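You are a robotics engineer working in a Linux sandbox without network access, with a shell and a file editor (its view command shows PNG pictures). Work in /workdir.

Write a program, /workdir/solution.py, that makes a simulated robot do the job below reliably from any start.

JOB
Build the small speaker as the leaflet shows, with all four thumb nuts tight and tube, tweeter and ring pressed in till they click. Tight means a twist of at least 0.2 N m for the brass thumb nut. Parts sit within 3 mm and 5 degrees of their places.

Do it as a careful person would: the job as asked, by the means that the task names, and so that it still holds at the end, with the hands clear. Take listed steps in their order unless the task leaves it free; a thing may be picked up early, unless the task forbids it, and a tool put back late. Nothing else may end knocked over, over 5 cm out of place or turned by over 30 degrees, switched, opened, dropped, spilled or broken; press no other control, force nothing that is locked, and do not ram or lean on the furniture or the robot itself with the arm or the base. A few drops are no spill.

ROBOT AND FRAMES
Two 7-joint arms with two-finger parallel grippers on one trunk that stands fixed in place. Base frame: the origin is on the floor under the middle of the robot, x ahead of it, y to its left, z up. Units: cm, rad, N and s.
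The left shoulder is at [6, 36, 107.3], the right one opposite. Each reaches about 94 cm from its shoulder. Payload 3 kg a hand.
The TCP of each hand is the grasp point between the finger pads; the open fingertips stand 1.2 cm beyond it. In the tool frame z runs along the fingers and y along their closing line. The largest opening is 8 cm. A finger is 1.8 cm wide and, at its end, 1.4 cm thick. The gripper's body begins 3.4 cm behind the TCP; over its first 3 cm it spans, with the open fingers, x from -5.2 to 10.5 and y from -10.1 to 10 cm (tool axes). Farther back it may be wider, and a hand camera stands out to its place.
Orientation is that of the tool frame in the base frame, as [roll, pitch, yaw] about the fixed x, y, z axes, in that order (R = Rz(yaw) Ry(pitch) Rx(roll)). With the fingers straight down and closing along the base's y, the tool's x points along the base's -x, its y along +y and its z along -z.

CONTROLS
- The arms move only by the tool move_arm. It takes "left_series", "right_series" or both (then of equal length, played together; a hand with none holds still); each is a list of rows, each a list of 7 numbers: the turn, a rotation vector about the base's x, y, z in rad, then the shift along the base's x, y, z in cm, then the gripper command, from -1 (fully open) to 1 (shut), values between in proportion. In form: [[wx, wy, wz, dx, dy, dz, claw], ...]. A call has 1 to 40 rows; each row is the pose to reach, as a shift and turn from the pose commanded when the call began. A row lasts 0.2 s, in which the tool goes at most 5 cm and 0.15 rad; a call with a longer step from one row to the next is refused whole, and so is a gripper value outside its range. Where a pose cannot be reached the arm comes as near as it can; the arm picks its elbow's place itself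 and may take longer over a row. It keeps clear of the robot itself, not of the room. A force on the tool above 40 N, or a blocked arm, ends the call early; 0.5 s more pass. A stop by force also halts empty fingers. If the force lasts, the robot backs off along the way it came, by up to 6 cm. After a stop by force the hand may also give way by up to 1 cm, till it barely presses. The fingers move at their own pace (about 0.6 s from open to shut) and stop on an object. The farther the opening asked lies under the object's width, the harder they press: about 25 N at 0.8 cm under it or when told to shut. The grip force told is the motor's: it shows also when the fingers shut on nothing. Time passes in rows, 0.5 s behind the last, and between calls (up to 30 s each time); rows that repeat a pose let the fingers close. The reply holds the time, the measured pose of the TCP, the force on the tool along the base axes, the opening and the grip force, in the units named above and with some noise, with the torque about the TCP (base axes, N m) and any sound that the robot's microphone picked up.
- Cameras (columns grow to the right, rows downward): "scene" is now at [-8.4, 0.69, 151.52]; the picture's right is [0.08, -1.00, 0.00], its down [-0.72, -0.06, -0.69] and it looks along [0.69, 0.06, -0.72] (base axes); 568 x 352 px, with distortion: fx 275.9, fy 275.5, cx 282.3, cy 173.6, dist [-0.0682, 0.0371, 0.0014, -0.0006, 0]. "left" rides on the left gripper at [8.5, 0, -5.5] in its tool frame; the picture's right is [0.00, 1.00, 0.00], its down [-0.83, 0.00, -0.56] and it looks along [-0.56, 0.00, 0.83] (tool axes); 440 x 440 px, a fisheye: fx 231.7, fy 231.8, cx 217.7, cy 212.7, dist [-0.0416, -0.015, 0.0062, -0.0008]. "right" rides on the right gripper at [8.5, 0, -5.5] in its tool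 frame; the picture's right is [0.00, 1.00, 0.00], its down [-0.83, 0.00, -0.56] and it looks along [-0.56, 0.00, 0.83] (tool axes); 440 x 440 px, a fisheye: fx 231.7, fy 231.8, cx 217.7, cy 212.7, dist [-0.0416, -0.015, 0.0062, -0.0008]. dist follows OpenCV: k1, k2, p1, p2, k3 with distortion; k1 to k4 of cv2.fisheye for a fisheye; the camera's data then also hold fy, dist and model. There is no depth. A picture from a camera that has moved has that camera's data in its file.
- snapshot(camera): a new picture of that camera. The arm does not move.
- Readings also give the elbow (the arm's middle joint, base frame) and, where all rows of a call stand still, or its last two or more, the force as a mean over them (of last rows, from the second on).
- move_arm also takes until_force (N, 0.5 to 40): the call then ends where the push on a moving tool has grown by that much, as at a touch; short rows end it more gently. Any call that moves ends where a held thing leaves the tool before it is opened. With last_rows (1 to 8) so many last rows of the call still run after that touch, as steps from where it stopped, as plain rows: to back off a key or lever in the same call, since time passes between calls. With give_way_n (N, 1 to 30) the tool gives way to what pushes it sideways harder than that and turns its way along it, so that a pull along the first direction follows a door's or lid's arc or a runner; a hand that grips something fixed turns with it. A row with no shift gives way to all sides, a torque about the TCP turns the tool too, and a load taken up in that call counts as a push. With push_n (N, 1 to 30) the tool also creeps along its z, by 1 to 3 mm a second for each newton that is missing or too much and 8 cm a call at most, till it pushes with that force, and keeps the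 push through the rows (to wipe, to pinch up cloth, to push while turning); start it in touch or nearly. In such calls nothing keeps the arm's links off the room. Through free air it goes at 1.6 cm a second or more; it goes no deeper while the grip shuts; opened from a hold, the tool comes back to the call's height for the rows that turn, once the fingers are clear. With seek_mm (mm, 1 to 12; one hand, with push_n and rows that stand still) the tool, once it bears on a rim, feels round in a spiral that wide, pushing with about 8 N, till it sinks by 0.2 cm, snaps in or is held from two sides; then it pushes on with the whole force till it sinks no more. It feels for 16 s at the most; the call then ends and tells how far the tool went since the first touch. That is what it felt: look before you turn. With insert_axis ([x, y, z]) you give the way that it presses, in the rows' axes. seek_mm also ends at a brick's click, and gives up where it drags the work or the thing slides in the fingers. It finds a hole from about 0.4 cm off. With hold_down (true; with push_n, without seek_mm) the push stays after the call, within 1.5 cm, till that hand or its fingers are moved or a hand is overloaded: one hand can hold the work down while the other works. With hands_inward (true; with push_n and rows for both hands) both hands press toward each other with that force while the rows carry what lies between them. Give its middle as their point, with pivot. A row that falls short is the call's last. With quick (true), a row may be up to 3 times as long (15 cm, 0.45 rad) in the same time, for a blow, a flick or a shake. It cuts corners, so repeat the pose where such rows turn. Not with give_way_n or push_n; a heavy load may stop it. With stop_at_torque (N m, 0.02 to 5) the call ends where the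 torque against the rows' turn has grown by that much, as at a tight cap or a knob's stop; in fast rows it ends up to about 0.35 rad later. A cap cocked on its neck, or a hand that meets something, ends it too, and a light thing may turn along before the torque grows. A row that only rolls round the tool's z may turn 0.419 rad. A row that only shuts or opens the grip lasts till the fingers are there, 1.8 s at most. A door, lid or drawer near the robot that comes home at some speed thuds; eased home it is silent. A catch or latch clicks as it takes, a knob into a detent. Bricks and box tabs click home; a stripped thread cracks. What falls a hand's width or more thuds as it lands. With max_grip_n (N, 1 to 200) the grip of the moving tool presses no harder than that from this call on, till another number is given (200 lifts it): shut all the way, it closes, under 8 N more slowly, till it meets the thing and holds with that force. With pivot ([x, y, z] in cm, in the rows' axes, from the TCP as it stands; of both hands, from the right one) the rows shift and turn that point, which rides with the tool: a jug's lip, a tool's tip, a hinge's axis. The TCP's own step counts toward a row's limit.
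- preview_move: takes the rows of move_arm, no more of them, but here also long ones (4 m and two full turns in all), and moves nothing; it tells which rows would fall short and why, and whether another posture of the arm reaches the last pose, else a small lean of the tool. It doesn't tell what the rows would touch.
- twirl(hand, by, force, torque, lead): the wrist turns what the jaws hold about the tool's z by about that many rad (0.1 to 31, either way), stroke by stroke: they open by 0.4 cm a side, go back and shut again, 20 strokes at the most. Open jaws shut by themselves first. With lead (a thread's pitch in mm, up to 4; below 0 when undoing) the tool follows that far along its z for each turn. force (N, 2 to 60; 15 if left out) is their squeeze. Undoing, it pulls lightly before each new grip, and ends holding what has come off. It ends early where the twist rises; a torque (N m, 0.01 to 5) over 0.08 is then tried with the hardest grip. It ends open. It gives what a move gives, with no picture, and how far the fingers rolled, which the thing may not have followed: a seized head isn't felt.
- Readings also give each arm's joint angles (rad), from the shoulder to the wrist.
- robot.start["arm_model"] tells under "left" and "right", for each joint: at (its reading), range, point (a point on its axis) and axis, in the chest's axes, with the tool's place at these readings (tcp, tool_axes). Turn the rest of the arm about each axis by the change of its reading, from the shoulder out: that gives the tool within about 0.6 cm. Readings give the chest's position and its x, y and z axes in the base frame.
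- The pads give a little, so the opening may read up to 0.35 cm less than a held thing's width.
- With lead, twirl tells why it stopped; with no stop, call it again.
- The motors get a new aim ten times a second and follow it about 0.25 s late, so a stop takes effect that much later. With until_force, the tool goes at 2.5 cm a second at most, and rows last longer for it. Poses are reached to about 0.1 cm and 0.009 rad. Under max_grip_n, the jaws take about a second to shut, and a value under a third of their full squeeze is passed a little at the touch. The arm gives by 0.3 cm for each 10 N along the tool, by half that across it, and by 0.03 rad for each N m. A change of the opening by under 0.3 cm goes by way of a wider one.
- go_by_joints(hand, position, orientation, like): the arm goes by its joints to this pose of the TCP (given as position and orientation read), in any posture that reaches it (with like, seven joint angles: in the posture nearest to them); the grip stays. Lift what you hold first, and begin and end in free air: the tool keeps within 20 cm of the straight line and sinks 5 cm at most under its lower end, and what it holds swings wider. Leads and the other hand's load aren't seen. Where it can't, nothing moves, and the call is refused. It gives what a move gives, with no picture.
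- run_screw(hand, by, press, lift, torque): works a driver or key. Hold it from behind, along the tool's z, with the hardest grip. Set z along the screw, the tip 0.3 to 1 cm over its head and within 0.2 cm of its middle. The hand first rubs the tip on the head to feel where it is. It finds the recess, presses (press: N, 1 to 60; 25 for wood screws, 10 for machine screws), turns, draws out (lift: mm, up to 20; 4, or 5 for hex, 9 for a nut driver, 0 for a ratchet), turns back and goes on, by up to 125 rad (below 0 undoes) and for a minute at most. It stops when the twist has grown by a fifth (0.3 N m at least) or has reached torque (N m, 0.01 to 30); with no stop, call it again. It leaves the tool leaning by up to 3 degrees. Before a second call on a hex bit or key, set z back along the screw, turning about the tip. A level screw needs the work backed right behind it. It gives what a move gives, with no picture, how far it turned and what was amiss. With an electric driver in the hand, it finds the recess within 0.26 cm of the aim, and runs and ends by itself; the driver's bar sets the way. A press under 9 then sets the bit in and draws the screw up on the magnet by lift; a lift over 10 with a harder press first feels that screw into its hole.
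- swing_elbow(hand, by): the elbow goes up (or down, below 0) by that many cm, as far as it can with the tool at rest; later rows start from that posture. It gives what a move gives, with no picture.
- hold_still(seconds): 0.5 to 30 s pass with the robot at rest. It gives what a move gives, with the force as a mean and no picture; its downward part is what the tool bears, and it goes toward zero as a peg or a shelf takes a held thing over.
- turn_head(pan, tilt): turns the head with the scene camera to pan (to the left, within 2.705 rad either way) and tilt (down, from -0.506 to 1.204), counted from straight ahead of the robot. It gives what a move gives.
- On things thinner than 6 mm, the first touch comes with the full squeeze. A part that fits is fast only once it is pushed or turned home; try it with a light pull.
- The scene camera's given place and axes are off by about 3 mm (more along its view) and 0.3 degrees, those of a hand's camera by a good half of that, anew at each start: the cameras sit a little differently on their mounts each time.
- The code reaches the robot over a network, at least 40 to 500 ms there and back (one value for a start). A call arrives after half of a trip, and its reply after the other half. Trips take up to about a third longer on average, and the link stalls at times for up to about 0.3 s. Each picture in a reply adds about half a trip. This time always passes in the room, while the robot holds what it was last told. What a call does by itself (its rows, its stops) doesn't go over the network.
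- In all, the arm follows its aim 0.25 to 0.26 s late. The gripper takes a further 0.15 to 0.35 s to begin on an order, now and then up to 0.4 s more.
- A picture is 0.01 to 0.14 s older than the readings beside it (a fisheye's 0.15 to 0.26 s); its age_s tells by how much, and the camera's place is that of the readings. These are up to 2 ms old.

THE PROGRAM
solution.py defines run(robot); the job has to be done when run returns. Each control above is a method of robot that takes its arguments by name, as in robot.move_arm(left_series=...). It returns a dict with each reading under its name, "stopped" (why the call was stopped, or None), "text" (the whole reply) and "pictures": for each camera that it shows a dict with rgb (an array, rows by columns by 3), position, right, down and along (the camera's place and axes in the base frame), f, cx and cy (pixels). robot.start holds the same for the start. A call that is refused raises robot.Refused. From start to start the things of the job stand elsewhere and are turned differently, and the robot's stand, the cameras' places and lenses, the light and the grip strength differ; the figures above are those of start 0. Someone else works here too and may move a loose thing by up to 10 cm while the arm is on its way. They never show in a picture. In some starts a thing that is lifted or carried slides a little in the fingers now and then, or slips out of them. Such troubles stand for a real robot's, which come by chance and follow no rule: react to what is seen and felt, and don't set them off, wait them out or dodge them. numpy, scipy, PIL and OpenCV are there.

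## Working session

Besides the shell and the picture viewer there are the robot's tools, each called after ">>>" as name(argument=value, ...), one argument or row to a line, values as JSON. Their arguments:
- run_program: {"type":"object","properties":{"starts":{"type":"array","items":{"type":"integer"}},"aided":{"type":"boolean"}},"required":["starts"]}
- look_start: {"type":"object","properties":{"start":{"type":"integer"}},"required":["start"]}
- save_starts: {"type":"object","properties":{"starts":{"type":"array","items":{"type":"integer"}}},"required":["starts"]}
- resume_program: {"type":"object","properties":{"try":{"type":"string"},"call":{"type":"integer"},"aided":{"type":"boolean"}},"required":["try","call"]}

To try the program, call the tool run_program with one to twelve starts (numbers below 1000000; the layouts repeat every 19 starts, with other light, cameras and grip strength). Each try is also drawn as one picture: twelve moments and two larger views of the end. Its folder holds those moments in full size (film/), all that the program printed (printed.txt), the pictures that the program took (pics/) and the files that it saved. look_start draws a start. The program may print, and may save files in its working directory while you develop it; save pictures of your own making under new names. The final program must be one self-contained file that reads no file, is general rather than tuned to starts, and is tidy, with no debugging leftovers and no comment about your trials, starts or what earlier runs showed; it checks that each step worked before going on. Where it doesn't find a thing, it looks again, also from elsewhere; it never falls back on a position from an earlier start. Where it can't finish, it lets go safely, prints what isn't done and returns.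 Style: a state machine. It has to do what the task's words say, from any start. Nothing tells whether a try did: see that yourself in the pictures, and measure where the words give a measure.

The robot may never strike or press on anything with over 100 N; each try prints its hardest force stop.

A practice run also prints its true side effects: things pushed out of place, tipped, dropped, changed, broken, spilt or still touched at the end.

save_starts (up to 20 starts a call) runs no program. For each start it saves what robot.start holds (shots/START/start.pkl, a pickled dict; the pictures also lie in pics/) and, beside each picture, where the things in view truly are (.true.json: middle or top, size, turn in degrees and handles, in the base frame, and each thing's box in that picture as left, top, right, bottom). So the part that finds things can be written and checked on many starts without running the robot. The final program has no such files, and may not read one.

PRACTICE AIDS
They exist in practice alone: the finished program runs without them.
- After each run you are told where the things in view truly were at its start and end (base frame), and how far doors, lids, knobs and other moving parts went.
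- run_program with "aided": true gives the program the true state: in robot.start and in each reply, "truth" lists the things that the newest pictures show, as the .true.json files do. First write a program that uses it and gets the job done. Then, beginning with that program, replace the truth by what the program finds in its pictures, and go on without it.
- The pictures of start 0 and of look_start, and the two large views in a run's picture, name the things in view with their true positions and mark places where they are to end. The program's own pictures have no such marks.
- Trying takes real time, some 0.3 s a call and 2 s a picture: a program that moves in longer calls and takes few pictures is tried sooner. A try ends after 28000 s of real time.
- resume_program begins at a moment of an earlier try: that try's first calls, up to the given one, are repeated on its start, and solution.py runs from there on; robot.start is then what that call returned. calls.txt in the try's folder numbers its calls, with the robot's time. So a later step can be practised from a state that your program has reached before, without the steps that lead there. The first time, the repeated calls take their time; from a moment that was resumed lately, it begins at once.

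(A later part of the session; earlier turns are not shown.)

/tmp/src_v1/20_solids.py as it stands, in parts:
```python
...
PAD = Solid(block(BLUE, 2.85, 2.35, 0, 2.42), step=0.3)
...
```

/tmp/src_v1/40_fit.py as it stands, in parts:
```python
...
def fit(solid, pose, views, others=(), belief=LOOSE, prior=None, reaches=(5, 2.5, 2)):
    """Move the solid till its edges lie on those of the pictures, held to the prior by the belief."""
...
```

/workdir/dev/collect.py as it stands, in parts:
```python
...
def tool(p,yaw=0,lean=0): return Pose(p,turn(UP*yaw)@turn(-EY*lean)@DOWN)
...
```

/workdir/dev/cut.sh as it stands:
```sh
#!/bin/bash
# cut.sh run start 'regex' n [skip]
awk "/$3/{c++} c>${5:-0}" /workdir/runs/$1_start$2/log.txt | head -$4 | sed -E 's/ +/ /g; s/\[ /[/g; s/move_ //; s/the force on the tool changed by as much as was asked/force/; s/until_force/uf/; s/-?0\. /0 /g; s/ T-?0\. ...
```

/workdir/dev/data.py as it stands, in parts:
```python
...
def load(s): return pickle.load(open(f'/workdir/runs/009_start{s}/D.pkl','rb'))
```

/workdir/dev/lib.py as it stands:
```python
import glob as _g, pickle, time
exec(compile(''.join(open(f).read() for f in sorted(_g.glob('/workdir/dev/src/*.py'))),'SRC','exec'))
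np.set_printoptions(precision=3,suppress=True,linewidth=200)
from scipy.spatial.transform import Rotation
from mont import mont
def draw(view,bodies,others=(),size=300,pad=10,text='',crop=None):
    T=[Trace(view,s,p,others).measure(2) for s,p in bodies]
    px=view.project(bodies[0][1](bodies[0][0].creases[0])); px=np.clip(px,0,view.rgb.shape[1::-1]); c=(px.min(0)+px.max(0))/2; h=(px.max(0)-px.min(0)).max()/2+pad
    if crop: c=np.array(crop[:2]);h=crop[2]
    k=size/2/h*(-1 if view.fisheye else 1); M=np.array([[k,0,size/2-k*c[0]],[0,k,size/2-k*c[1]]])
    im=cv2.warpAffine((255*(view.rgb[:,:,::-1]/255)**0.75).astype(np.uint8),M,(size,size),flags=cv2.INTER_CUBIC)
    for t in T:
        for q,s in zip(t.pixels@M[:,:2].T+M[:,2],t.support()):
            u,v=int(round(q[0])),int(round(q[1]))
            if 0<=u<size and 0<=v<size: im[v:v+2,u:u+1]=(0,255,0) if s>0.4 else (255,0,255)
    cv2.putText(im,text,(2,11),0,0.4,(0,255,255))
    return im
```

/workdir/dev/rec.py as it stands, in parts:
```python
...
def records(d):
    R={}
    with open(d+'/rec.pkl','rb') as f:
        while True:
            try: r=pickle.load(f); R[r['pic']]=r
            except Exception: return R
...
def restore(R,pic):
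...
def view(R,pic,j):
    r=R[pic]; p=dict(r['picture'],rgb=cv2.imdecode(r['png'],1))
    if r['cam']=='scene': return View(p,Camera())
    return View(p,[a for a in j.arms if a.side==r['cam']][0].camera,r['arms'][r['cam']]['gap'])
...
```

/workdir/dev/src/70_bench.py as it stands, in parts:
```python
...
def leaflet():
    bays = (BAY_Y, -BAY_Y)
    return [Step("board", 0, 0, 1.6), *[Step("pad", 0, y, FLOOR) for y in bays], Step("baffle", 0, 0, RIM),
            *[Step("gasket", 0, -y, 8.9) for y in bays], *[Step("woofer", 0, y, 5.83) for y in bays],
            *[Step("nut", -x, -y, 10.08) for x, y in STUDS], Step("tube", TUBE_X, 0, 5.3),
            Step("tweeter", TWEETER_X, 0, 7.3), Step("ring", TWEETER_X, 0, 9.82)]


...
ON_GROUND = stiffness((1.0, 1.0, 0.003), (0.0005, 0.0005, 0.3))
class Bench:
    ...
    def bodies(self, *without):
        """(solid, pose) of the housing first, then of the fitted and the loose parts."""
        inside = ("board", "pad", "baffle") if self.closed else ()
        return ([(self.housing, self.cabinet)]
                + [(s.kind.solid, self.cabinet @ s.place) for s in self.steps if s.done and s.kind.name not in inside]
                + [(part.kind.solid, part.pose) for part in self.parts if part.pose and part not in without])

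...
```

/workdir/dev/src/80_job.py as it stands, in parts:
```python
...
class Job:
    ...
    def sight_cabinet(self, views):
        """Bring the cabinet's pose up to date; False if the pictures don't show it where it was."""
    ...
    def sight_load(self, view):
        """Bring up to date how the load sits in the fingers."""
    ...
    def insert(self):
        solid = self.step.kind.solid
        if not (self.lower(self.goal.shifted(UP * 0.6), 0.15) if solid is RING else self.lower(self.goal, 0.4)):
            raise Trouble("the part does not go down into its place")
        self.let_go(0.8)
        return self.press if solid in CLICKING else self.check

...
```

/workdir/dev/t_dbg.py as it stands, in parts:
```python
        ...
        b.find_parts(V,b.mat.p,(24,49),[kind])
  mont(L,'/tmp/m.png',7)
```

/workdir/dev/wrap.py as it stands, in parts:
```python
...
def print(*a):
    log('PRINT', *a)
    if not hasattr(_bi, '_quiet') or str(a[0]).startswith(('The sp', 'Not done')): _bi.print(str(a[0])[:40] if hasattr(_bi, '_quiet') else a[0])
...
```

```bash
cd /workdir; W=230 dev/cut.sh 021 4 '== carry .*nut' 60
```

```text
== carry [right front nut] t529 cpu56
 267 t534 r[22][0 0 2.87 6.63 20.7 6.3 1. ] -> [62.36 -18.81 82.86] F[0.5 0.6 -0.9] gap2.27/33 j7 -0.66 
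 268 t539 r[18][-0.01 0 2.33 5.32 16.64 5.26 1. ] -> [67.68 -2.24 88.3 ] F[-0.4 0 -0.4] gap2.27/33 j7 -2.86 
 269 t540 r[2][0.01 0 0 0 0.07 -0.6 1. ] uf=4 -> [67.63 -2.24 87.67] F[0.1 -0.4 -0.3] gap2.23/33 j7 -2.85 
 270 pic 73 right
 load nut [67.52 -2.37 85.9 ] yaw-2 tilt0.1 ERR [0.02 -0.07 -0.11] tilt 0 dyaw 22 held [-0.17 0.02 1.77] [0 0 -1.]
 cab True cabinet [72.08 6.04 73.77] yaw-2 tilt0.2 ERR [0.06 0.04 -0.03] tilt 0 dyaw -0
 271 t541 r[1][0 0 0 0.1 0.07 -0.39 1. ] -> [67.73 -2.12 87.29] F[0.7 -0.1 -1. ] gap2.23/33 j7 -2.86 
== start_nut [right front nut] t541 cpu56
 272 t543 r[5][0 0 0 0 -0.05 -1.39 1. ] uf=4 -> [67.81 -2.11 86.48] F[-0.5 0.5 0.3] gap2.23/33 j7 -2.85 STOP stopped in row 5 (right hand): force; the commanded pose now lies on the row's line, as far along as the tool got 
 273 t544 r[2][0 0.01 0 -0.08 -0.06 -0.58 1. ] uf=4 -> [67.68 -2.27 86.17] F[-0.3 0.8 -0.7] gap2.25/33 j7 -2.85 STOP stopped in row 2 (right hand): force; the commanded pose now lies on the row's line, as far along as the tool got
 274 t549 r[21][0 0 -2.87 -0.18 -0.28 0 1. ] push_n=4 -> [67.5 -2.46 86.13] F[-1.4 1.1 4.2] gap2.22/34 j7 -0.13 
 275 t554 r[17][0 0 -2.32 0.01 0.22 0.04 1. ] push_n=4 -> [67.56 -2.23 86.11] F[0.3 2.7 2.3] gap2.27/33 j7 1.99 
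 276 t556 r[9][0 0 0 0 0 0.9 1. ] uf=8 -> [67.55 -2.24 86.11] F[-0.3 1.1 0.2] gap2.27/33 j7 1.98 STOP stopped in row 9 (right hand): force; the commanded pose now lies on the row's line, as far along as the tool got 
 277 t558 r[1][0 0 0 0 0 0 0.21] -> [67.55 -2.24 86.11] F[-0.6 0.5 0.5] gap3.19/0 j7 1.98 
 278 t559 r[1][0 0 -0.01 0.07 -0.15 0 0.21] -> [67.64 -2.4 86.23] F[0.6 0 -0.6] gap3.19/0 j7 1.99 
== spin_nut [right front nut] t559 cpu56
 279 t562 r[15][-0.01 -0.01 5.2 0 0 -0.08 0.16] -> [67.69 -2.46 86.14] F[-0.1 0.2 0 ] gap3.35/0 j7 -2.89 
 280 t567 r[14][0.04 0.03 -5.2 0 0 0 1. ] max_grip_n=8 stop_at_torque=0.12 -> [67.6 -2.41 86.03] F[-3.3 2.7 -0.3] gap2.43/9 j7 2.00 
 281 t571 r[15][-0.02 -0.01 5.2 0 0 -0.08 0.16] -> [67.58 -2.5 86.08] F[-1.1 0.2 -0.5] gap3.36/0 j7 -2.88 
 282 t575 r[14][0.01 0 -5.2 0 0 0 1. ] max_grip_n=8 stop_at_torque=0.12 -> [67.63 -2.5 85.96] F[-1.5 -2.7 0.7] gap2.29/10 j7 1.99 
 283 t580 r[15][-0.02 -0.01 5.2 0 0 -0.08 0.16] -> [67.64 -2.49 86.06] F[0.5 -0.4 0.4] T-0.05 gap3.40/0 j7 -2.89 
 284 t584 r[14][0.01 0.02 -5.2 0 0 0 1. ] max_grip_n=8 stop_at_torque=0.12 -> [67.61 -2.41 85.95] F[0.4 2.2 0.2] gap2.45/9 j7 2.00 
 285 t588 r[15][-0.03 0 5.2 0 0 -0.08 0.16] -> [67.63 -2.48 85.84] F[-0.7 -0.7 0 ] gap3.36/0 j7 -2.88 
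 286 t593 r[14][0.04 0.01 -5.2 0 0 0 1. ] max_grip_n=8 stop_at_torque=0.12 -> [67.62 -2.45 85.75] F[0 2.5 -0.9] gap2.29/10 j7 2.01 
 287 t597 r[15][-0.04 -0.02 5.2 0 0 -0.08 0.16] -> [67.63 -2.37 85.8 ] F[-1.1 0.5 0.5] gap3.41/0 j7 -2.88 
 288 t601 r[14][0.05 0 -5.2 0 0 0 1. ] max_grip_n=8 stop_at_torque=0.12 -> [67.62 -2.43 85.69] F[0.8 3.2 0.4] gap2.49/8 j7 2.01 
 289 t605 r[15][-0.05 0.01 5.2 0 0 -0.08 0.16] -> [67.57 -2.43 85.7 ] F[-0.7 -0.7 0.6] gap3.37/0 j7 -2.89 
 290 t610 r[14][0.04 0.03 -5.2 0 0 0 1. ] max_grip_n=8 stop_at_torque=0.12 -> [67.58 -2.43 85.64] F[2.3 0.9 -2.3] gap2.29/10 j7 1.99 
 291 t615 r[15][-0.05 -0.01 5.2 0 0 -0.08 0.16] -> [67.56 -2.42 85.65] F[-0.1 -0.1 0.1] gap3.38/0 j7 -2.88 
 292 t620 r[14][0.07 0.04 -5.2 0 0 0 1. ] max_grip_n=8 stop_at_torque=0.12 -> [67.69 -2.37 85.71] F[1.4 0.6 0.2] T-0.05 gap2.44/8 j7 0.60 STOP stopped in row 12 (right hand): the torque grew by the amount asked; the commanded pose
 293 t622 r[1][0 0 0 0 0 0 0.16] max_grip_n=200 -> [67.69 -2.37 85.71] F[0.8 -0.3 0.1] gap3.36/0 j7 0.60 
== tighten [right front nut] t622 cpu57
 294 t624 r[6][-0.03 -0.03 2.09 0 0 0 0.16] -> [67.69 -2.28 85.73] F[-0.5 0.8 0.4] gap3.36/0 j7 -1.35 
 295 t656 twirl hand=right by=16 force=15 torque=0.3 lead=1.0 -> [67.62 -2.51 85.54] F[-0.4 -0.9 0.2] gap3.65/0 j7 1.11 STOP the twist at the wrist rose to the torque asked for fingers rolled: 5.812|strokes: 4
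== check [right front nut] t656 cpu57
 296 t657 r[2][0 0 0 0 0 2.17 0.09] -> [67.73 -2.56 87.66] F[0.6 -0.4 -0.4] gap3.65/0 j7 1.11 
 297 t659 r[6][-0.01 0 0 2.5 -1.25 5.55 -1. ] -> [70.08 -3.96 93.2 ] F[0.5 1.5 -0.7] gap7.99/0 j7 1.06 
 298 pic 74 right
 cab True cabinet [72.07 5.96 73.77] yaw-3 tilt0.2 ERR [0.05 0.06 -0.03] tilt 0 dyaw -1
== choose [right front nut] t659 cpu57
 grasp right [49.46 -16.7 74.73] lean,yaw -0.05 -0.72 3.07 open 4.2 direct False cost 4.68 nut
== locate [right rear nut] t659 cpu57
 299 t666 r[24][0 0 2.7 -21.02 -11.14 -11.4 -1. ] -> [49.12 -15. 81.83] F[0.2 0.1 0.4] gap7.99/0 j7 -1.34 
 300 pic 75 right
 301 t670 r[14][-0.37 -0.65 0.86 -1.31 -1.58 -2.09 -1. ] -> [47.8 -16.54 79.7 ] F[-0.5 0.5 -0.1] gap7.99/0 j7 -0.44 
 302 t671 r[2][0 0 0 0.01 -0.04 -0.6 -1. ] uf=4 -> [47.83 -16.58 79.1 ] F[-0.3 -0.8 -0.3] gap7.99/0 j7 -0.43 
 303 pic 76 right
 sight True nut [50.91 -16.91 74.21] yaw-11 tilt90.9 ERR [0.13 -0.02 0 ] tilt 90 dyaw -3
 grasp right [49.45 -16.72 74.75] lean,yaw -0.11 -0.79 3.01 open 4.2 direct False cost 4.59 nut
== pick [right rear nut] t671 cpu58
 304 t674 r[2][-0.01 -0.08 -0.06 0.55 0 -1.8 -0.06] -> [48.32 -16.59 77.46] F[-0.9 0.5 0 ] gap4.21/0 j7 -0.36 
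 305 t676 r[6][0 0 0 1.13 -0.13 -2.71 -0.06] uf=4 -> [49.5 -16.59 74.73] F[-0.2 0.1 -0.9] T0.05 gap4.21/0 j7 -0.33 
 306 t678 r[1][0 0 0 0 0 0 1.] -> [49.49 -16.59 74.73] F[-0.4 -0.3 0.1] gap2.26/33 j7 -0.33 
 307 t679 r[3][0 0 0 0 0 2. 1.] -> [49.47 -16.65 76.65] F[0.3 0 0.2] gap2.26/33 j7 -0.36 
== set_down [right rear nut] t679 cpu58
 308 pic 77 right
 load nut [50.78 -16.83 75.8 ] yaw163 tilt86.8 ERR [-0.1 0.07 -0.27] tilt 90 dyaw -10 held [0.31 0.01 1.55] [-0.65 -0.02 -0.76]
 309 t686 r[24][1.58 0.31 -2.04 6.07 4.72 0.39 1. ] -> [55.59 -11.89 76.95] F[-0.1 1.4 -0.4] gap2.26/33 j7 1.45 
 310 t688 r[7][0 0 0 -0.05 -0.04 -1.91 1. ] uf=3 -> [55.57 -12.06 75.5 ] F[-0.2 -0.7 0.4] gap2.26/32 j7 1.48 STOP stopped in row 7 (right hand): force; the commanded pose now lies on the row's line, as far along as the tool got 
```

```bash
cd /workdir; for k in 1 2 3; do W=210 dev/cut.sh 021 4 '== start_nut' 36 $k | grep -v "r\[15\]\|l\[15\]" | sed -E 's/; the commanded.*//; s/max_grip_n=8 stop_at_torque=0.12//' | awk '/== choose/{exit} {print}'; echo; done; grep -h "== start_nut" -B4 runs/021_start4/log.txt | grep "load\|cab"
```

```text
== start_nut [right rear nut] t716 cpu61
 326 t718 r[5][0.01 0 0 0.1 0.02 -1.39 1. ] uf=4 -> [75.72 -2.71 86.42] F[-0.4 0.4 -0.6] gap2.27/34 j7 -3.01 STOP stopped in row 5 (right hand): force
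 327 t722 r[21][0 0 -2.87 -0.04 -0.11 0 1. ] push_n=4 -> [75.71 -2.81 86.11] F[-1.5 -1.2 4.4] gap2.27/33 j7 -0.22 
 328 t727 r[17][0 0 -2.32 -0.05 0.1 0.31 1. ] push_n=4 -> [75.71 -2.76 86.06] F[1.9 -2.2 3.2] gap2.27/32 j7 1.98 
 329 t729 r[9][0 0 0 0 0 0.9 1. ] uf=8 -> [75.75 -2.73 86.07] F[1.9 -0.3 -2.6] gap2.27/33 j7 1.98 STOP stopped in row 9 (right hand): force
 330 t731 r[1][0 0 0 0 0 0 0.21] -> [75.78 -2.64 86.09] F[0.5 -0.5 0.2] T-0.05 gap3.15/0 j7 1.98 
 331 t732 r[1][0 0 -0.01 -0.04 -0.17 -0.03 0.21] -> [75.58 -2.8 86.06] F[0.6 0.2 0.1] gap3.15/0 j7 1.98 
== spin_nut [right rear nut] t732 cpu61
 333 t740 r[14][0.04 0.03 -5.2 0 0 0 1. ]  -> [75.6 -2.74 85.91] F[4.2 3.8 -0.7] gap2.30/9 j7 1.99 
 335 t749 r[14][0.03 0.06 -5.2 0 0 0 1. ]  -> [75.62 -2.86 85.82] F[0.2 0.9 0 ] gap2.44/9 j7 1.98 
 337 t758 r[14][0.03 0.06 -5.2 0 0 0 1. ]  -> [75.61 -2.89 85.72] F[2.5 0.6 -0.3] gap2.28/10 j7 1.96 
 339 t768 r[14][0.01 0.08 -5.2 0 0 0 1. ]  -> [75.59 -2.84 85.64] F[4.1 3.2 0.4] gap2.46/9 j7 1.98 
 341 t777 r[14][0.02 0.12 -5.2 0 0 0 1. ]  -> [75.6 -2.9 85.61] F[3.4 -1.8 0.5] gap2.32/9 j7 1.97 
 343 t785 r[14][0.04 0.12 -5.2 0 0 0 1. ]  -> [75.57 -2.91 85.5 ] F[-0.7 -0.3 -0.1] gap2.49/8 j7 1.97 
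 345 t794 r[14][0.06 0.16 -5.2 0 0 0 1. ]  -> [75.47 -2.92 85.5 ] F[-0.8 -1.3 0.1] gap2.50/7 j7 0.05 STOP stopped in row 11 (right hand): the torque grew by the amount asked; the
 346 t795 r[1][0 0 0 0 0 0 0.16] max_grip_n=200 -> [75.47 -2.92 85.5 ] F[0.1 -0.6 -0.5] gap3.38/0 j7 0.05 
== tighten [right rear nut] t795 cpu61
 347 t796 r[4][-0.02 -0.05 1.57 0 0 0 0.16] -> [75.44 -2.9 85.49] F[-0.2 -0.2 -0.2] gap3.38/0 j7 -1.46 
 348 t861 twirl hand=right by=16 force=15 torque=0.3 lead=1.0 -> [75.49 -2.91 85.39] F[-0.9 0.4 1.3] gap3.86/0 j7 1.58 fingers rolled: 16.005|strokes: 6
 349 t934 twirl hand=right by=16 force=15 torque=0.3 lead=1.0 -> [75.56 -3.11 85.42] F[-0.5 -0.4 -0.1] gap3.83/0 j7 1.74 fingers rolled: 15.882|strokes: 6
 350 t1000 twirl hand=right by=16 force=15 torque=0.3 lead=1.0 -> [75.51 -3. 85.4 ] F[-0.8 -1.2 0.6] gap3.84/0 j7 -0.19 STOP the twist at the wrist rose to the torque asked for fingers rolled: 10.385|strokes: 6
== check [right rear nut] t1000 cpu61
 351 t1001 r[2][0 0 0 0 0 2.34 0.04] -> [75.6 -3.01 87.86] F[0.9 -0.2 0.7] gap3.84/0 j7 -0.19 
 352 t1003 r[6][0.07 -0.16 0 0.9 1.48 5.79 -1. ] -> [76.48 -1.57 93.49] F[-0.1 0.2 -0.1] gap8.00/0 j7 -0.17 
 353 pic 81 right
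 cab True cabinet [71.9 5.84 73.77] yaw-3 tilt0.2 ERR [-0.01 0.13 -0.03] tilt 0 dyaw -0

== start_nut [left front nut] t1040 cpu64
 371 t1041 l[5][0 0 0 -0.05 -0.02 -1.44 1. ] uf=4 -> [68.25 14.28 86.29] F[-1.1 -0.6 -1.5] gap2.28/33 j7 1.24 STOP stopped in row 5 (left hand): force
 372 t1043 l[2][0 0 0 -0.09 0.06 -0.5 1. ] uf=4 -> [68.16 14.28 86.08] F[0 -2.8 -0.4] gap2.28/33 j7 1.22 STOP stopped in row 2 (left hand): force
 373 t1048 l[21][0 0 -2.87 -0.02 0.4 0 1. ] push_n=4 -> [68.14 14.66 86.05] F[0.3 -4.3 3.2] gap2.28/33 j7 -1.52 
 374 t1052 l[17][0 0 -2.33 0.21 -0.29 0.03 1. ] push_n=4 -> [68.35 14.41 86. ] F[-0.1 -3.8 1.9] gap2.28/33 j7 -3.66 
 375 t1054 l[9][0 0 0 0 0 0.9 1. ] uf=8 -> [68.35 14.41 86. ] F[-0.2 -1. 0.5] gap2.28/33 j7 -3.65 STOP stopped in row 7 (left hand): force
 376 t1055 l[1][0 0 0 0 0 0 0.21] -> [68.35 14.41 86. ] F[0.4 -0.5 0.3] gap3.16/0 j7 -3.65 
 377 t1056 l[1][0 0 0 -0.18 0.11 0 0.21] -> [68.23 14.5 85.99] F[-0.6 -0.6 0.4] gap3.16/0 j7 -3.65 
== spin_nut [left front nut] t1056 cpu64
 379 t1064 l[14][0.05 0 -5.2 0 0 0 1. ]  -> [68.11 14.52 85.85] F[-0.3 -4.6 -0.3] gap2.42/7 j7 -3.65 
 381 t1074 l[14][0.09 0.01 -5.2 0 0 0 1. ]  -> [68.21 14.47 85.76] F[5.9 -2.7 0 ] gap2.30/9 j7 -3.65 
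 383 t1083 l[14][0.1 -0.02 -5.2 0 0 0 1. ]  -> [68.14 14.56 85.67] F[1.2 -2.7 0.4] gap2.45/8 j7 -3.64 
 385 t1092 l[14][0.1 0.02 -5.2 0 0 0 1. ]  -> [68.13 14.58 85.56] F[-2.8 -2.6 -0.2] gap2.31/10 j7 -3.65 
 387 t1100 l[14][0.1 0 -5.2 0 0 0 1. ]  -> [68.14 14.56 85.52] F[2. -2.7 -0.6] gap2.47/8 j7 -3.65 
 389 t1110 l[14][0.11 0 -5.2 0 0 0 1. ]  -> [68.2 14.54 85.41] F[0.9 -3.3 0 ] gap2.28/9 j7 -3.65 
 391 t1120 l[14][0.14 -0.02 -5.2 0 0 0 1. ]  -> [68.16 14.56 85.56] F[-1.3 -1.5 0.4] T0.06 gap2.38/9 j7 -3.52 STOP stopped in row 14 (left hand): the torque grew by the amount as
 392 t1122 l[1][0 0 0 0 0 0 0.16] max_grip_n=200 -> [68.15 14.55 85.45] F[0.5 0 0.2] gap3.41/0 j7 -3.52 
== tighten [left front nut] t1122 cpu64
 393 t1125 l[9][-0.07 0.03 3.41 0 0 0 0.16] -> [68.16 14.5 85.48] F[0 -0.9 0.6] gap3.41/0 j7 -0.34 
 394 t1191 twirl hand=left by=16 force=15 torque=0.3 lead=1.0 -> [68.06 14.6 85.36] F[-0.3 0 1.1] gap3.70/0 j7 -3.56 fingers rolled: 15.882|strokes: 6
 395 t1252 twirl hand=left by=16 force=15 torque=0.3 lead=1.0 -> [68.08 14.61 85.25] F[0.4 0.1 -0.3] gap3.80/0 j7 -3.58 fingers rolled: 12.566|strokes: 5
 396 t1312 twirl hand=left by=16 force=15 torque=0.3 lead=1.0 -> [68.11 14.58 85.26] F[0.6 0.2 -0.4] T-0.05 gap3.81/0 j7 -3.60 fingers rolled: 12.566|strokes: 5
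 397 t1374 twirl hand=left by=16 force=15 torque=0.3 lead=1.0 -> [68.03 14.62 85.29] F[-1. -0.1 -0.1] gap3.76/0 j7 0.70 STOP the twist at the wrist rose to the torque asked for fingers rolled: 7.016|strokes: 6
== check [left front nut] t1374 cpu64
 398 t1375 l[2][0 0 0 0 0 2.44 0.06] -> [67.99 14.56 87.67] F[0 0.3 0.5] gap3.76/0 j7 0.71 
 399 t1377 l[6][0 0.03 0 1.87 2.52 5.56 -1. ] -> [69.86 17.17 93.28] F[0.4 -0.4 0 ] gap7.95/0 j7 0.70 
 400 pic 86 left
 cab True cabinet [71.72 6.04 73.77] yaw-3 tilt0.2 ERR [0 0.14 -0.03] tilt 0 dyaw 0

== start_nut [left rear nut] t1436 cpu72
 435 t1438 l[5][-0.01 0 0 -0.05 -0.02 -1.45 1. ] uf=4 -> [76.28 14.44 86.66] F[-0.5 0.4 -0.2] gap2.39/33 j7 1.31 STOP stopped in row 5 (left hand): force
 436 t1439 l[2][-0.01 0 0 -0.07 -0.05 -0.59 1. ] uf=4 -> [76.2 14.46 86.63] F[-0.6 -0.1 0.5] gap2.39/33 j7 1.31 STOP stopped in row 2 (left hand): force
 437 t1444 l[2][0 0 0 0 0 0 1.] push_n=5 seek_mm=3 -> [76.2 14.35 86.33] F[-0.9 0.1 -0.1] gap2.41/33 j7 1.31 STOP stopped in row 2 (left hand): it sank and bears again, or is held from two sides
 438 t1445 l[1][0 0 0 0 0 -0.26 1. ] uf=4 -> [76.2 14.35 86.33] F[-0.1 0.1 0.7] gap2.41/33 j7 1.31 STOP stopped in row 1 (left hand): force
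 439 t1450 l[21][0 0 -2.87 0 -0.21 0 1. ] push_n=4 -> [76.23 14.09 86.32] F[-0.6 -0.3 3.5] gap2.41/33 j7 -1.53 
 440 t1454 l[17][0 0 -2.32 -0.13 0.22 0.01 1. ] push_n=4 -> [76.12 14.27 86.21] F[2.4 -0.8 0.6] gap2.40/33 j7 -3.67 
 441 t1457 l[9][0 0 0 0 0 0.9 1. ] uf=8 -> [76.1 14.29 86.22] F[0.4 -3.5 0.6] T-0.05 gap2.35/33 j7 -3.65 STOP stopped in row 7 (left hand): force
 442 t1458 l[1][0 0 0 0 0 0 0.19] -> [76.19 14.41 86.2 ] F[0.2 0.4 -0.7] gap3.27/0 j7 -3.65 
 443 t1459 l[1][0 0 0 0.01 -0.2 0.01 0.19] -> [76.12 14.26 86.31] F[0.2 0.3 -0.3] gap3.27/0 j7 -3.64 
== spin_nut [left rear nut] t1459 cpu72
 445 t1468 l[14][0.04 0.01 -5.2 0 0 0 1. ]  -> [76.15 14.24 86.11] F[2. 3.5 0 ] gap2.29/7 j7 -3.66 
 447 t1476 l[14][0.03 0.01 -5.2 0 0 0 1. ]  -> [76.2 14.2 86.14] F[0.3 5.3 -0.6] gap2.44/7 j7 -3.65 
 449 t1485 l[14][0.04 0.05 -5.2 0 0 0 1. ]  -> [76.05 14.25 85.99] F[0 4.4 -0.2] gap2.31/9 j7 -3.66 
 451 t1494 l[14][0.03 0.08 -5.2 0 0 0 1. ]  -> [76.16 14.21 85.92] F[-0.7 2.1 -0.4] gap2.44/7 j7 -3.66 
 453 t1502 l[14][0.05 0.11 -5.2 0 0 0 1. ]  -> [76.18 14.16 85.76] F[3. 1.4 0.5] gap2.29/9 j7 -3.64 
 455 t1511 l[14][0.06 0.12 -5.2 0 0 0 1. ]  -> [76.13 14.21 85.79] F[2. 3.2 0 ] gap2.47/7 j7 -3.65 
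 457 t1518 l[14][0.07 0.14 -5.2 0 0 0 1. ]  -> [76.16 14.2 85.71] F[-0.2 0.7 0.5] gap2.32/2 j7 -0.78 STOP stopped in row 8 (left hand): the torque grew by the amount asked; the c
 458 t1520 l[1][0 0 0 0 0 0 0.16] max_grip_n=200 -> [76.16 14.2 85.72] F[0.6 1. -0.1] gap3.33/0 j7 -0.78 
== tighten [left rear nut] t1520 cpu72
 459 t1521 l[2][-0.01 -0.01 0.57 0 0 0 0.16] -> [76.2 14.16 85.72] F[-0.8 0.6 -0.6] gap3.33/0 j7 -0.21 
 460 t1584 twirl hand=left by=16 force=15 torque=0.3 lead=1.0 -> [76.13 14.23 85.45] F[-0.6 0.7 0.9] gap3.86/0 j7 -3.47 fingers rolled: 15.882|strokes: 6
 461 t1652 twirl hand=left by=16 force=15 torque=0.3 lead=1.0 -> [76.13 14.18 85.42] F[0.2 0 0 ] gap3.86/0 j7 -1.75 STOP the twist at the wrist rose to the torque asked for fingers rolled: 10.769|strokes: 6
== check [left rear nut] t1652 cpu72
 462 t1653 l[2][0 0 0 0 0 2.34 0.04] -> [76.17 14.2 87.75] F[0.2 -0.8 -0.5] gap3.86/0 j7 -1.75 
 463 t1655 l[6][-0.03 0.01 0 -0.09 -2.85 5.51 -1. ] -> [75.89 11.32 93.35] F[-0.3 -0.5 0.1] gap7.98/0 j7 -1.69 
 464 pic 95 left
 cab True cabinet [71.7 6.09 73.78] yaw-3 tilt0.2 ERR [0.09 0.09 -0.02] tilt 0 dyaw 0

      load nut [67.52 -2.37 85.9 ] yaw-2 tilt0.1 ERR [ 0.02 -0.07 -0.11] tilt 0 dyaw 22 held [-0.17  0.02  1.77] [ 0.  0. -1.]
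      cab True cabinet [72.08  6.04 73.77] yaw-2 tilt0.2 ERR [ 0.06  0.04 -0.03] tilt 0 dyaw -0
      load nut [75.88 -2.76 86.03] yaw40 tilt0.2 ERR [-0.02  0.03  0.02] tilt 0 dyaw -66 held [-0.06  0.02  1.73] [-0.  0. -1.]
      cab True cabinet [71.98  5.93 73.77] yaw-2 tilt0.1 ERR [-0.04  0.03 -0.03] tilt 0 dyaw -0
      load nut [68.2 14.6 86. ] yaw130 tilt0.3 ERR [-0.01  0.   -0.01] tilt 1 dyaw 66 held [-0.21  0.01  1.63] [ 0.  0. -1.]
      cab True cabinet [71.88  5.87 73.77] yaw-3 tilt0.2 ERR [-0.03  0.17 -0.03] tilt 0 dyaw -0
      load nut [76.25 14.31 85.96] yaw-93 tilt0.1 ERR [-0.05  0.01 -0.05] tilt 0 dyaw -6 held [0.1  0.01 1.89] [ 0. -0. -1.]
      cab True cabinet [71.71  6.09 73.78] yaw-3 tilt0.2 ERR [-0.01  0.19 -0.03] tilt 0 dyaw -0
```

```bash
cd /workdir; ls runs/021_start4 runs/021_start4/film | head -40; ls runs | tail -15; cd dev; cat > /tmp/a.py <<'E'
import sys; sys.path.insert(0,'/workdir/dev')
from rec import *
R=records('/workdir/runs/021_start4')
for pic in (74,81,86,95,111):
    print(pic)
    for t in R[pic]['truth']:
        if 'nut' in t['name'] and t['centre'][2]>80 or pic==111: print('  ',{k:v for k,v in t.items() if k not in('box','size')})
E
python /tmp/a.py; grep -h twirl ../runs/01*/printed.txt | head -20 | cut -c1-250
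```

```text
runs/021_start4:
calls.txt
film
film.png
log.txt
pics
printed.txt
rec.pkl
solution.py

runs/021_start4/film:
00_0s.png
01_38s.png
02_112s.png
03_165s.png
04_230s.png
05_356s.png
06_495s.png
07_768s.png
08_1000s.png
09_1191s.png
10_1585s.png
11_1802s.png
020_start11
020_start14
020_start9
021_start0
021_start1
021_start12
021_start13
021_start14
021_start17
021_start2
021_start3
021_start4
021_start5
021_start7
021_start9
74
   {'name': 'brass thumb nut', 'centre': [67.5, -2.5, 84.6], 'yaw': -143.0, 'tilt': 0, 'foot_top_z': [83.9, 85.3]}
81
   {'name': 'brass thumb nut', 'centre': [75.5, -3.0, 84.6], 'yaw': 152.0, 'tilt': 0, 'foot_top_z': [83.9, 85.3]}
   {'name': 'brass thumb nut', 'centre': [67.3, -2.6, 84.6], 'yaw': -143.0, 'tilt': 0, 'foot_top_z': [83.9, 85.3]}
86
   {'name': 'brass thumb nut', 'centre': [68.0, 14.6, 84.6], 'yaw': 124.0, 'tilt': 0, 'foot_top_z': [83.9, 85.3]}
   {'name': 'brass thumb nut', 'centre': [75.4, -2.8, 84.6], 'yaw': 152.0, 'tilt': 0, 'foot_top_z': [83.9, 85.3]}
   {'name': 'brass thumb nut', 'centre': [67.2, -2.4, 84.6], 'yaw': -143.0, 'tilt': 0, 'foot_top_z': [83.9, 85.3]}
95
   {'name': 'brass thumb nut', 'centre': [76.2, 14.3, 84.6], 'yaw': 154.0, 'tilt': 0, 'foot_top_z': [83.9, 85.3]}
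   {'name': 'brass thumb nut', 'centre': [68.0, 14.7, 84.6], 'yaw': 124.0, 'tilt': 0, 'foot_top_z': [83.9, 85.3]}
   {'name': 'brass thumb nut', 'centre': [75.3, -2.7, 84.6], 'yaw': 152.0, 'tilt': 0, 'foot_top_z': [83.9, 85.3]}
   {'name': 'brass thumb nut', 'centre': [67.1, -2.3, 84.6], 'yaw': -142.0, 'tilt': 0, 'foot_top_z': [83.9, 85.3]}
111
   {'name': 'open speaker cabinet', 'centre': [71.7, 4.2, 79.3], 'yaw': -93.0, 'tilt': 0, 'foot_top_z': [73.8, 84.8]}
   {'name': 'crossover board', 'centre': [71.7, 4.2, 76.3], 'yaw': 87.0, 'tilt': 0, 'foot_top_z': [75.4, 77.2]}
   {'name': 'speaker baffle', 'centre': [71.7, 4.3, 82.2], 'yaw': -93.0, 'tilt': 0, 'foot_top_z': [81.8, 82.7]}
   {'name': 'damping pad', 'centre': [71.9, 12.7, 76.2], 'yaw': -91.0, 'tilt': 0, 'foot_top_z': [75.0, 77.5]}
   {'name': 'fibre gasket', 'centre': [72.1, 12.8, 82.8], 'yaw': -93.0, 'tilt': 0, 'foot_top_z': [82.7, 83.0]}
   {'name': 'small woofer', 'centre': [72.1, 12.7, 81.8], 'yaw': 87.0, 'tilt': 0, 'foot_top_z': [79.6, 84.1]}
   {'name': 'damping pad', 'centre': [71.3, -4.0, 76.2], 'yaw': -91.0, 'tilt': 0, 'foot_top_z': [75.0, 77.5]}
   {'name': 'fibre gasket', 'centre': [71.3, -4.3, 82.8], 'yaw': -93.0, 'tilt': 0, 'foot_top_z': [82.7, 83.0]}
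   {'name': 'small woofer', 'centre': [71.3, -4.2, 81.8], 'yaw': -93.0, 'tilt': 0, 'foot_top_z': [79.6, 84.1]}
   {'name': 'brass thumb nut', 'centre': [76.2, 12.5, 84.6], 'yaw': 154.0, 'tilt': 0, 'foot_top_z': [83.9, 85.3]}
   {'name': 'brass thumb nut', 'centre': [68.0, 12.9, 84.6], 'yaw': 124.0, 'tilt': 0, 'foot_top_z': [83.9, 85.3]}
   {'name': 'brass thumb nut', 'centre': [75.4, -4.4, 84.6], 'yaw': 153.0, 'tilt': 0, 'foot_top_z': [83.9, 85.3]}
   {'name': 'brass thumb nut', 'centre': [67.2, -4.1, 84.6], 'yaw': -142.0, 'tilt': 0, 'foot_top_z': [83.9, 85.3]}
   {'name': 'dome tweeter', 'centre': [74.1, 4.2, 83.0], 'yaw': -111.0, 'tilt': 0, 'foot_top_z': [81.1, 84.8]}
   {'name': 'waveguide ring', 'centre': [74.1, 4.2, 84.3], 'yaw': -49.0, 'tilt': 0, 'foot_top_z': [83.6, 84.9]}
   {'name': 'bass tube', 'centre': [68.8, 4.5, 81.4], 'yaw': -70.0, 'tilt': 0, 'foot_top_z': [79.1, 83.6]}
twirl 0.68 t=297 [ 66.65 -16.45  86.18] F [-0.1 -0.2  0.6] gap 0.0 g 20.9 heard: thud|fingers rolled: 1.92|strokes: 2|stopped: the grip shut on nothing
twirl -0.54 t=397 [ 66.96 -16.34  85.96] F [-0.3  0.3  0.5] gap 3.77 g 0.0 fingers rolled: 16.93|strokes: 6
twirl -0.69 t=460 [ 67.01 -16.3   85.81] F [ 0.5  0.1 -0.4] gap 3.57 g 0.2 fingers rolled: 15.708|strokes: 6
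twirl -0.67 t=498 [ 66.96 -16.36  85.83] F [-1.2 -0.6  1. ] gap 3.64 g 0.0 fingers rolled: 3.578|strokes: 4|stopped: the twist at the wrist rose to the torque asked for
```

```bash
cd /workdir; grep -n "PRINT\|REFUSED" runs/021_start13/log.txt | cut -c1-260 | head -20; grep -B7 -A1 "slipped" runs/021_start13/log.txt | sed -E 's/ +/ /g' | cut -c1-220; grep -B12 -A14 "REFUSED" runs/021_start13/log.txt | sed -E 's/ +/ /g' | cut -c1-420 | head -40
```

```text
189:PRINT baffle: the baffle slipped out of the fingers
258:PRINT right gasket: the gasket slipped out of the fingers
506:   REFUSED move_arm r[6][-0.12 -0.17  0.43 -0.42 -0.32 -0.08 -1.  ] row 1 steps farther than a row can; nothing moved
507:PRINT right rear nut: row 1 steps farther than a row can; nothing moved
516:PRINT right rear nut: the arm fell short of its goal
525:PRINT right rear nut: the arm fell short of its goal
534:PRINT right rear nut: the arm fell short of its goal
543:PRINT right rear nut: the arm fell short of its goal
552:PRINT right rear nut: the arm fell short of its goal
561:PRINT right rear nut: the arm fell short of its goal
570:PRINT right rear nut: the arm fell short of its goal
579:PRINT right rear nut: the arm fell short of its goal
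588:PRINT right rear nut: the arm fell short of its goal
597:PRINT right rear nut: the arm fell short of its goal
602:PRINT Not done: right rear nut, left front nut, left rear nut, tube, tweeter, ring
603:PRINT t 767 calls 344 pics 86 cpu 69 mem 202
== pick [baffle] t235 cpu43
 113 t237 move_ l[2][ 0. 0. 0. -0.03 0.04 -1.93 0.21] -> [53.74 2.32 78.99] F[0.9 1. 0.1] T0.02 gap3.13/0 j7 -0.68 
 114 t239 move_ l[7][ 0. 0. -0. -0.02 -0.07 -3.09 0.21] until_force=4 -> [53.7 2.28 75.83] F[ 0.1 -1.6 0.2] T0.02 gap3.13/0 j7 -0.66 
 115 t241 move_ l[1][0. 0. 0. 0. 0. 0. 1.] -> [53.69 2.26 75.84] F[ 0.6 -0.1 1. ] T-0.03 gap1.99/36 j7 -0.65 
 116 t242 move_ l[3][0. 0. 0. 0. 0. 2. 1.] -> [53.62 2.25 77.91] F[ 0.2 0. -1.5] T-0.03 gap1.99/37 j7 -0.67 
== carry [baffle] t242 cpu43
 117 t244 move_ l[9][-0.01 -0.01 0.01 13.29 -2.98 9.73 1. ] -> [60.4 0.65 87.73] F[ 0.3 0.5 -1.9] T0.00 gap0.00/26 j7 -0.80 STOP stopped in row 7 (left hand): the held thing left the tool; the commanded pose is now the m
PRINT baffle: the baffle slipped out of the fingers
== recover [baffle] t244 cpu43
--
== pick [right gasket] t299 cpu50
 146 t301 move_ r[2][-0. 0.01 0. 0.01 -0.01 -1.91 -0.9 ] -> [ 77.36 -30.18 78.61] F[-0.3 -0.7 -0.3] T0.01 gap7.59/0 j7 -0.34 
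 147 t303 move_ r[6][-0. 0. 0.01 0.11 -0.03 -2.96 -0.9 ] until_force=4 -> [ 77.49 -30.23 75.59] F[ 0.2 -0.2 -0.3] T-0.01 gap7.59/0 j7 -0.35 
 148 t304 move_ r[1][0. 0. 0. 0. 0. 0. 1.] -> [ 77.49 -30.23 75.61] F[-0.3 0. 0. ] T-0.01 gap5.67/36 j7 -0.35 
 149 t306 move_ r[3][0. 0. 0. 0. 0. 2. 1.] -> [ 77.5 -30.26 77.71] F[ 0.3 0.5 -0.3] T0.03 gap5.67/36 j7 -0.35 
== carry [right gasket] t306 cpu50
 150 t309 move_ r[10][-0. -0. 0. -5.26 20.98 9.7 1. ] -> [72.36 -9.09 87.47] F[-0.1 -0.4 -0.1] T0.01 gap0.01/0 j7 -0.02 STOP stopped in row 10 (right hand): the held thing left the tool; the commanded pose is now the mea
PRINT right gasket: the gasket slipped out of the fingers
== recover [right gasket] t309 cpu50
 295 t669 move_ r[1][0. 0. 0. 0. 0. 0. 0.07] -> [ 78.26 -23.75 75.66] F[-0.5 -0.5 -0.2] T0.00 gap3.76/0 j7 -1.40 
 296 t671 move_ r[4][ 0. 0. 0. -0.85 -0.49 2.74 0.07] -> [ 77.41 -24.1 78.34] F[ 0.3 0.4 -0.4] T0.01 gap3.76/0 j7 -1.40 
== choose [right rear nut] t671 cpu62
 grasp right [ 78.65 -23.54 75.88] lean,yaw -0.07 0.13 0.52 open 4.2 direct False cost 5.62 nut
== locate [right rear nut] t671 cpu62
 297 t675 move_ r[15][-0.04 0.53 -0.88 2.82 -0.34 4.38 -1. ] -> [ 80.27 -24.55 82.7 ] F[-0.2 -0.8 -0.6] T0.02 gap8.00/0 j7 0.11 
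 298 pic 75 right
 299 t678 move_ r[12][-0.01 0.16 0.9 -1.31 1.19 -1.85 -1. ] -> [ 78.93 -23.44 80.91] F[ 0.3 -0.6 -1.1] T0.01 gap8.00/0 j7 -0.68 
 300 pic 76 right
 sight True nut [ 79.48 -23.03 74.98] yaw-144 tilt87.7 ERR [0.18 0.14 0.01] tilt 90 dyaw 6
 grasp right [ 78.37 -23.64 75.73] lean,yaw 0.23 -0.42 3.65 open 4.2 direct False cost 5.65 nut
 301 t685 move_ r[25][-0.26 -0.3 2.76 -1.4 -0.68 -0.4 -1. ] -> [ 77.77 -23.89 80.52] F[-0.1 -0.3 0.1] T0.01 gap8.00/0 j7 -3.64 
 REFUSED move_arm r[6][-0.12 -0.17 0.43 -0.42 -0.32 -0.08 -1. ] row 1 steps farther than a row can; nothing moved
PRINT right rear nut: row 1 steps farther than a row can; nothing moved
== recover [right rear nut] t685 cpu63
 302 t686 move_ r[3][ 0. 0. 0. 0. 0. 3. -1.] -> [ 77.7 -23.91 83.5 ] F[ 0.3 0. -0.4] T-0.01 gap8.00/0 j7 -3.64 
== choose [right rear nut] t686 cpu63
 grasp right [ 78.37 -23.64 75.73] lean,yaw 0.23 -0.42 3.65 open 4.2 direct False cost 5.65 nut
== locate [right rear nut] t686 cpu64
 303 t690 move_ r[10][-0.1 0.38 -0.43 -0.67 1.32 -0.8 -1. ] -> [ 77. -22.54 82.74] F[ 0.2 1.1 -0.1] T-0.03 gap8.00/0 j7 -2.95 
 304 pic 77 right
 305 t693 move_ r[14][ 0.02 -0.5 0.88 0.35 -1.67 -2.3 -1. ] -> [ 77.38 -23.68 81.49] F[0.5 0.3 0. ] T-0.01 gap8.00/0 j7 -3.64 
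PRINT right rear nut: the arm fell short of its goal
== recover [right rear nut] t693 cpu64
 306 t694 move_ r[3][ 0. 0. 0. 0. 0. 3. -1.] -> [ 77.36 -23.63 84.46] F[-0.4 -0.6 -0.1] T0.01 gap8.00/0 j7 -3.64 
== choose [right rear nut] t694 cpu64
 grasp right [ 78.37 -23.64 75.73] lean,yaw 0.23 -0.42 3.65 open 4.2 direct False cost 5.65 nut
```

```bash
cd /workdir/dev; cat lib.py | tail -30; cat errs.py | head -30; python errs.py 021 | head -70
```

```text
import glob as _g, pickle, time
exec(compile(''.join(open(f).read() for f in sorted(_g.glob('/workdir/dev/src/*.py'))),'SRC','exec'))
np.set_printoptions(precision=3,suppress=True,linewidth=200)
from scipy.spatial.transform import Rotation
from mont import mont
def draw(view,bodies,others=(),size=300,pad=10,text='',crop=None):
    T=[Trace(view,s,p,others).measure(2) for s,p in bodies]
    px=view.project(bodies[0][1](bodies[0][0].creases[0])); px=np.clip(px,0,view.rgb.shape[1::-1]); c=(px.min(0)+px.max(0))/2; h=(px.max(0)-px.min(0)).max()/2+pad
    if crop: c=np.array(crop[:2]);h=crop[2]
    k=size/2/h*(-1 if view.fisheye else 1); M=np.array([[k,0,size/2-k*c[0]],[0,k,size/2-k*c[1]]])
    im=cv2.warpAffine((255*(view.rgb[:,:,::-1]/255)**0.75).astype(np.uint8),M,(size,size),flags=cv2.INTER_CUBIC)
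    for t in T:
        for q,s in zip(t.pixels@M[:,:2].T+M[:,2],t.support()):
            u,v=int(round(q[0])),int(round(q[1]))
            if 0<=u<size and 0<=v<size: im[v:v+2,u:u+1]=(0,255,0) if s>0.4 else (255,0,255)
    cv2.putText(im,text,(2,11),0,0.4,(0,255,255))
    return im
import re,glob,sys,collections,numpy as np
np.set_printoptions(precision=2,suppress=True,linewidth=200)
D=collections.defaultdict(list)
for f in glob.glob('/workdir/runs/%s_*/log.txt'%sys.argv[1]):
    seen=set()
    for l in open(f):
        if l.startswith('=='): st=l.split()[1]; step=re.search(r'\[(.*)\]',l)[1]
        m=re.match(r'\s+(sight|load|cab) (?:True |None )?(\w+) .*ERR \[(.*?)\]',l)
        if m and (step,st,m[1]) not in seen:
            seen.add((step,st,m[1])); D[m[1],m[2],st if m[1]!='cab' else st+':'+(step.split() or [''])[-1]*(st=='carry')].append(np.array(m[3].split(),float))
for k in sorted(D): A=np.array(D[k]); print(*k,len(A),A.mean(0),A.std(0),abs(A).max(0))
cab cabinet carry:baffle 2 [-0.01  0.03 -0.04] [0.09 0.11 0.01] [0.1  0.14 0.05]
cab cabinet carry:board 12 [ 0.04 -0.   -0.05] [0.05 0.05 0.01] [0.11 0.12 0.06]
cab cabinet carry:gasket 3 [ 0.13  0.06 -0.04] [0.03 0.07 0.01] [0.18 0.11 0.05]
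cab cabinet carry:nut 5 [-0.03  0.06 -0.03] [0.06 0.12 0.01] [0.12 0.19 0.03]
cab cabinet carry:pad 18 [ 0.05  0.02 -0.04] [0.05 0.05 0.01] [0.13 0.1  0.06]
cab cabinet carry:ring 1 [ 0.02  0.19 -0.03] [0. 0. 0.] [0.02 0.19 0.03]
cab cabinet carry:tube 1 [ 0.12  0.08 -0.02] [0. 0. 0.] [0.12 0.08 0.02]
cab cabinet carry:tweeter 1 [ 0.    0.16 -0.03] [0. 0. 0.] [0.   0.16 0.03]
cab cabinet carry:woofer 4 [ 0.04  0.04 -0.03] [0.08 0.05 0.01] [0.13 0.1  0.04]
cab cabinet check: 48 [ 0.03  0.02 -0.04] [0.05 0.06 0.01] [0.16 0.17 0.06]
cab cabinet search: 4 [ 0.04  0.01 -0.04] [0.02 0.09 0.01] [0.06 0.16 0.05]
cab cabinet slide_cabinet: 15 [ 0.04 -0.02 -0.04] [0.05 0.06 0.01] [0.14 0.12 0.06]
cab cabinet survey: 12 [ 0.04 -0.01 -0.06] [0.03 0.04 0.02] [0.09 0.08 0.09]
load baffle carry 2 [-0.01 -0.06  0.03] [0.04 0.01 0.06] [0.05 0.07 0.08]
load board carry 12 [0.08 0.02 0.  ] [0.06 0.04 0.08] [0.2  0.08 0.14]
load board set_down 4 [ 0.07  0.02 -0.01] [0.05 0.07 0.03] [0.13 0.14 0.05]
load gasket carry 3 [ 0.05  0.02 -0.02] [0.08 0.03 0.05] [0.17 0.06 0.07]
load nut carry 5 [-0.02 -0.   -0.03] [0.03 0.04 0.04] [0.05 0.07 0.11]
load nut set_down 3 [-0.01 -0.   -0.1 ] [0.07 0.06 0.12] [0.1  0.07 0.27]
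load pad carry 18 [ 0.17  0.03 -0.1 ] [0.05 0.03 0.06] [0.28 0.08 0.21]
load ring carry 1 [ 0.04  0.02 -0.05] [0. 0. 0.] [0.04 0.02 0.05]
load tube carry 1 [ 0.11 -0.01 -0.16] [0. 0. 0.] [0.11 0.01 0.16]
load tweeter carry 1 [ 0.05 -0.01  0.07] [0. 0. 0.] [0.05 0.01 0.07]
load woofer carry 4 [0.07 0.07 0.03] [0.04 0.02 0.05] [0.12 0.08 0.1 ]
sight baffle locate 2 [ 0.01 -0.04  0.07] [0.05 0.02 0.01] [0.06 0.05 0.08]
sight board check 11 [-0.02  0.01  0.04] [0.04 0.05 0.05] [0.11 0.09 0.09]
sight board locate 12 [ 0.    0.01 -0.01] [0.04 0.05 0.03] [0.1  0.09 0.07]
sight gasket locate 4 [0.01 0.   0.07] [0.04 0.01 0.02] [0.07 0.02 0.1 ]
sight nut locate 6 [ 0.01  0.   -0.04] [0.07 0.03 0.05] [0.13 0.04 0.07]
sight pad check 14 [-0.1  -0.01 -0.06] [0.06 0.05 0.07] [0.2  0.11 0.3 ]
sight pad locate 18 [ 0.   -0.01 -0.05] [0.04 0.04 0.02] [0.07 0.11 0.11]
sight ring locate 1 [0.03 0.07 0.01] [0. 0. 0.] [0.03 0.07 0.01]
sight tube check 1 [ 0.09  0.03 -0.09] [0. 0. 0.] [0.09 0.03 0.09]
sight tube locate 1 [ 0.06  0.02 -0.04] [0. 0. 0.] [0.06 0.02 0.04]
sight tweeter locate 1 [ 0.07 -0.03  0.01] [0. 0. 0.] [0.07 0.03 0.01]
sight woofer locate 4 [ 0.07  0.   -0.04] [0.04 0.04 0.01] [0.13 0.06 0.06]
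```

```bash
cd /workdir/dev; cat > /tmp/a.py <<'E'
import sys; sys.path.insert(0,'/workdir/dev')
from rec import *
R=records('/workdir/runs/021_start4')
def first(R,state,title,k=0):
    out=[]
    for pic,r in R.items():
        if r['state']==state and False in r['done'] and leaflet()[r['done'].index(False)].title==title: out.append(pic)
    return out[k]
ims=[]
for st,t in (('carry','left pad'),('check','left pad'),('carry','baffle'),('carry','right gasket'),('carry','left front nut'),('carry','ring')):
    pic=first(R,st,t); j=restore(R,pic); v=view(R,pic,j)
    if j.arm.load: j.sight_load(v)
    j.sight_cabinet([v]); B=[(j.bench.housing,j.bench.cabinet)]
    O=j.bench.bodies()[1:]
    L=[(j.arm.load.kind.solid,v.tool@j.arm.held)] if j.arm.load else [(PAD,fit(PAD,j.place,[v],j.bench.bodies(j.part),ON_GROUND))]
    ims.append(draw(v,B+L,O+L,size=520,crop=(220,220,200),text=st+t))
cv2.imwrite('/tmp/m.png',np.vstack([np.hstack(ims[:3]),np.hstack(ims[3:])]))
E
OMP_NUM_THREADS=1 python /tmp/a.py
```

```text
(no output)
```

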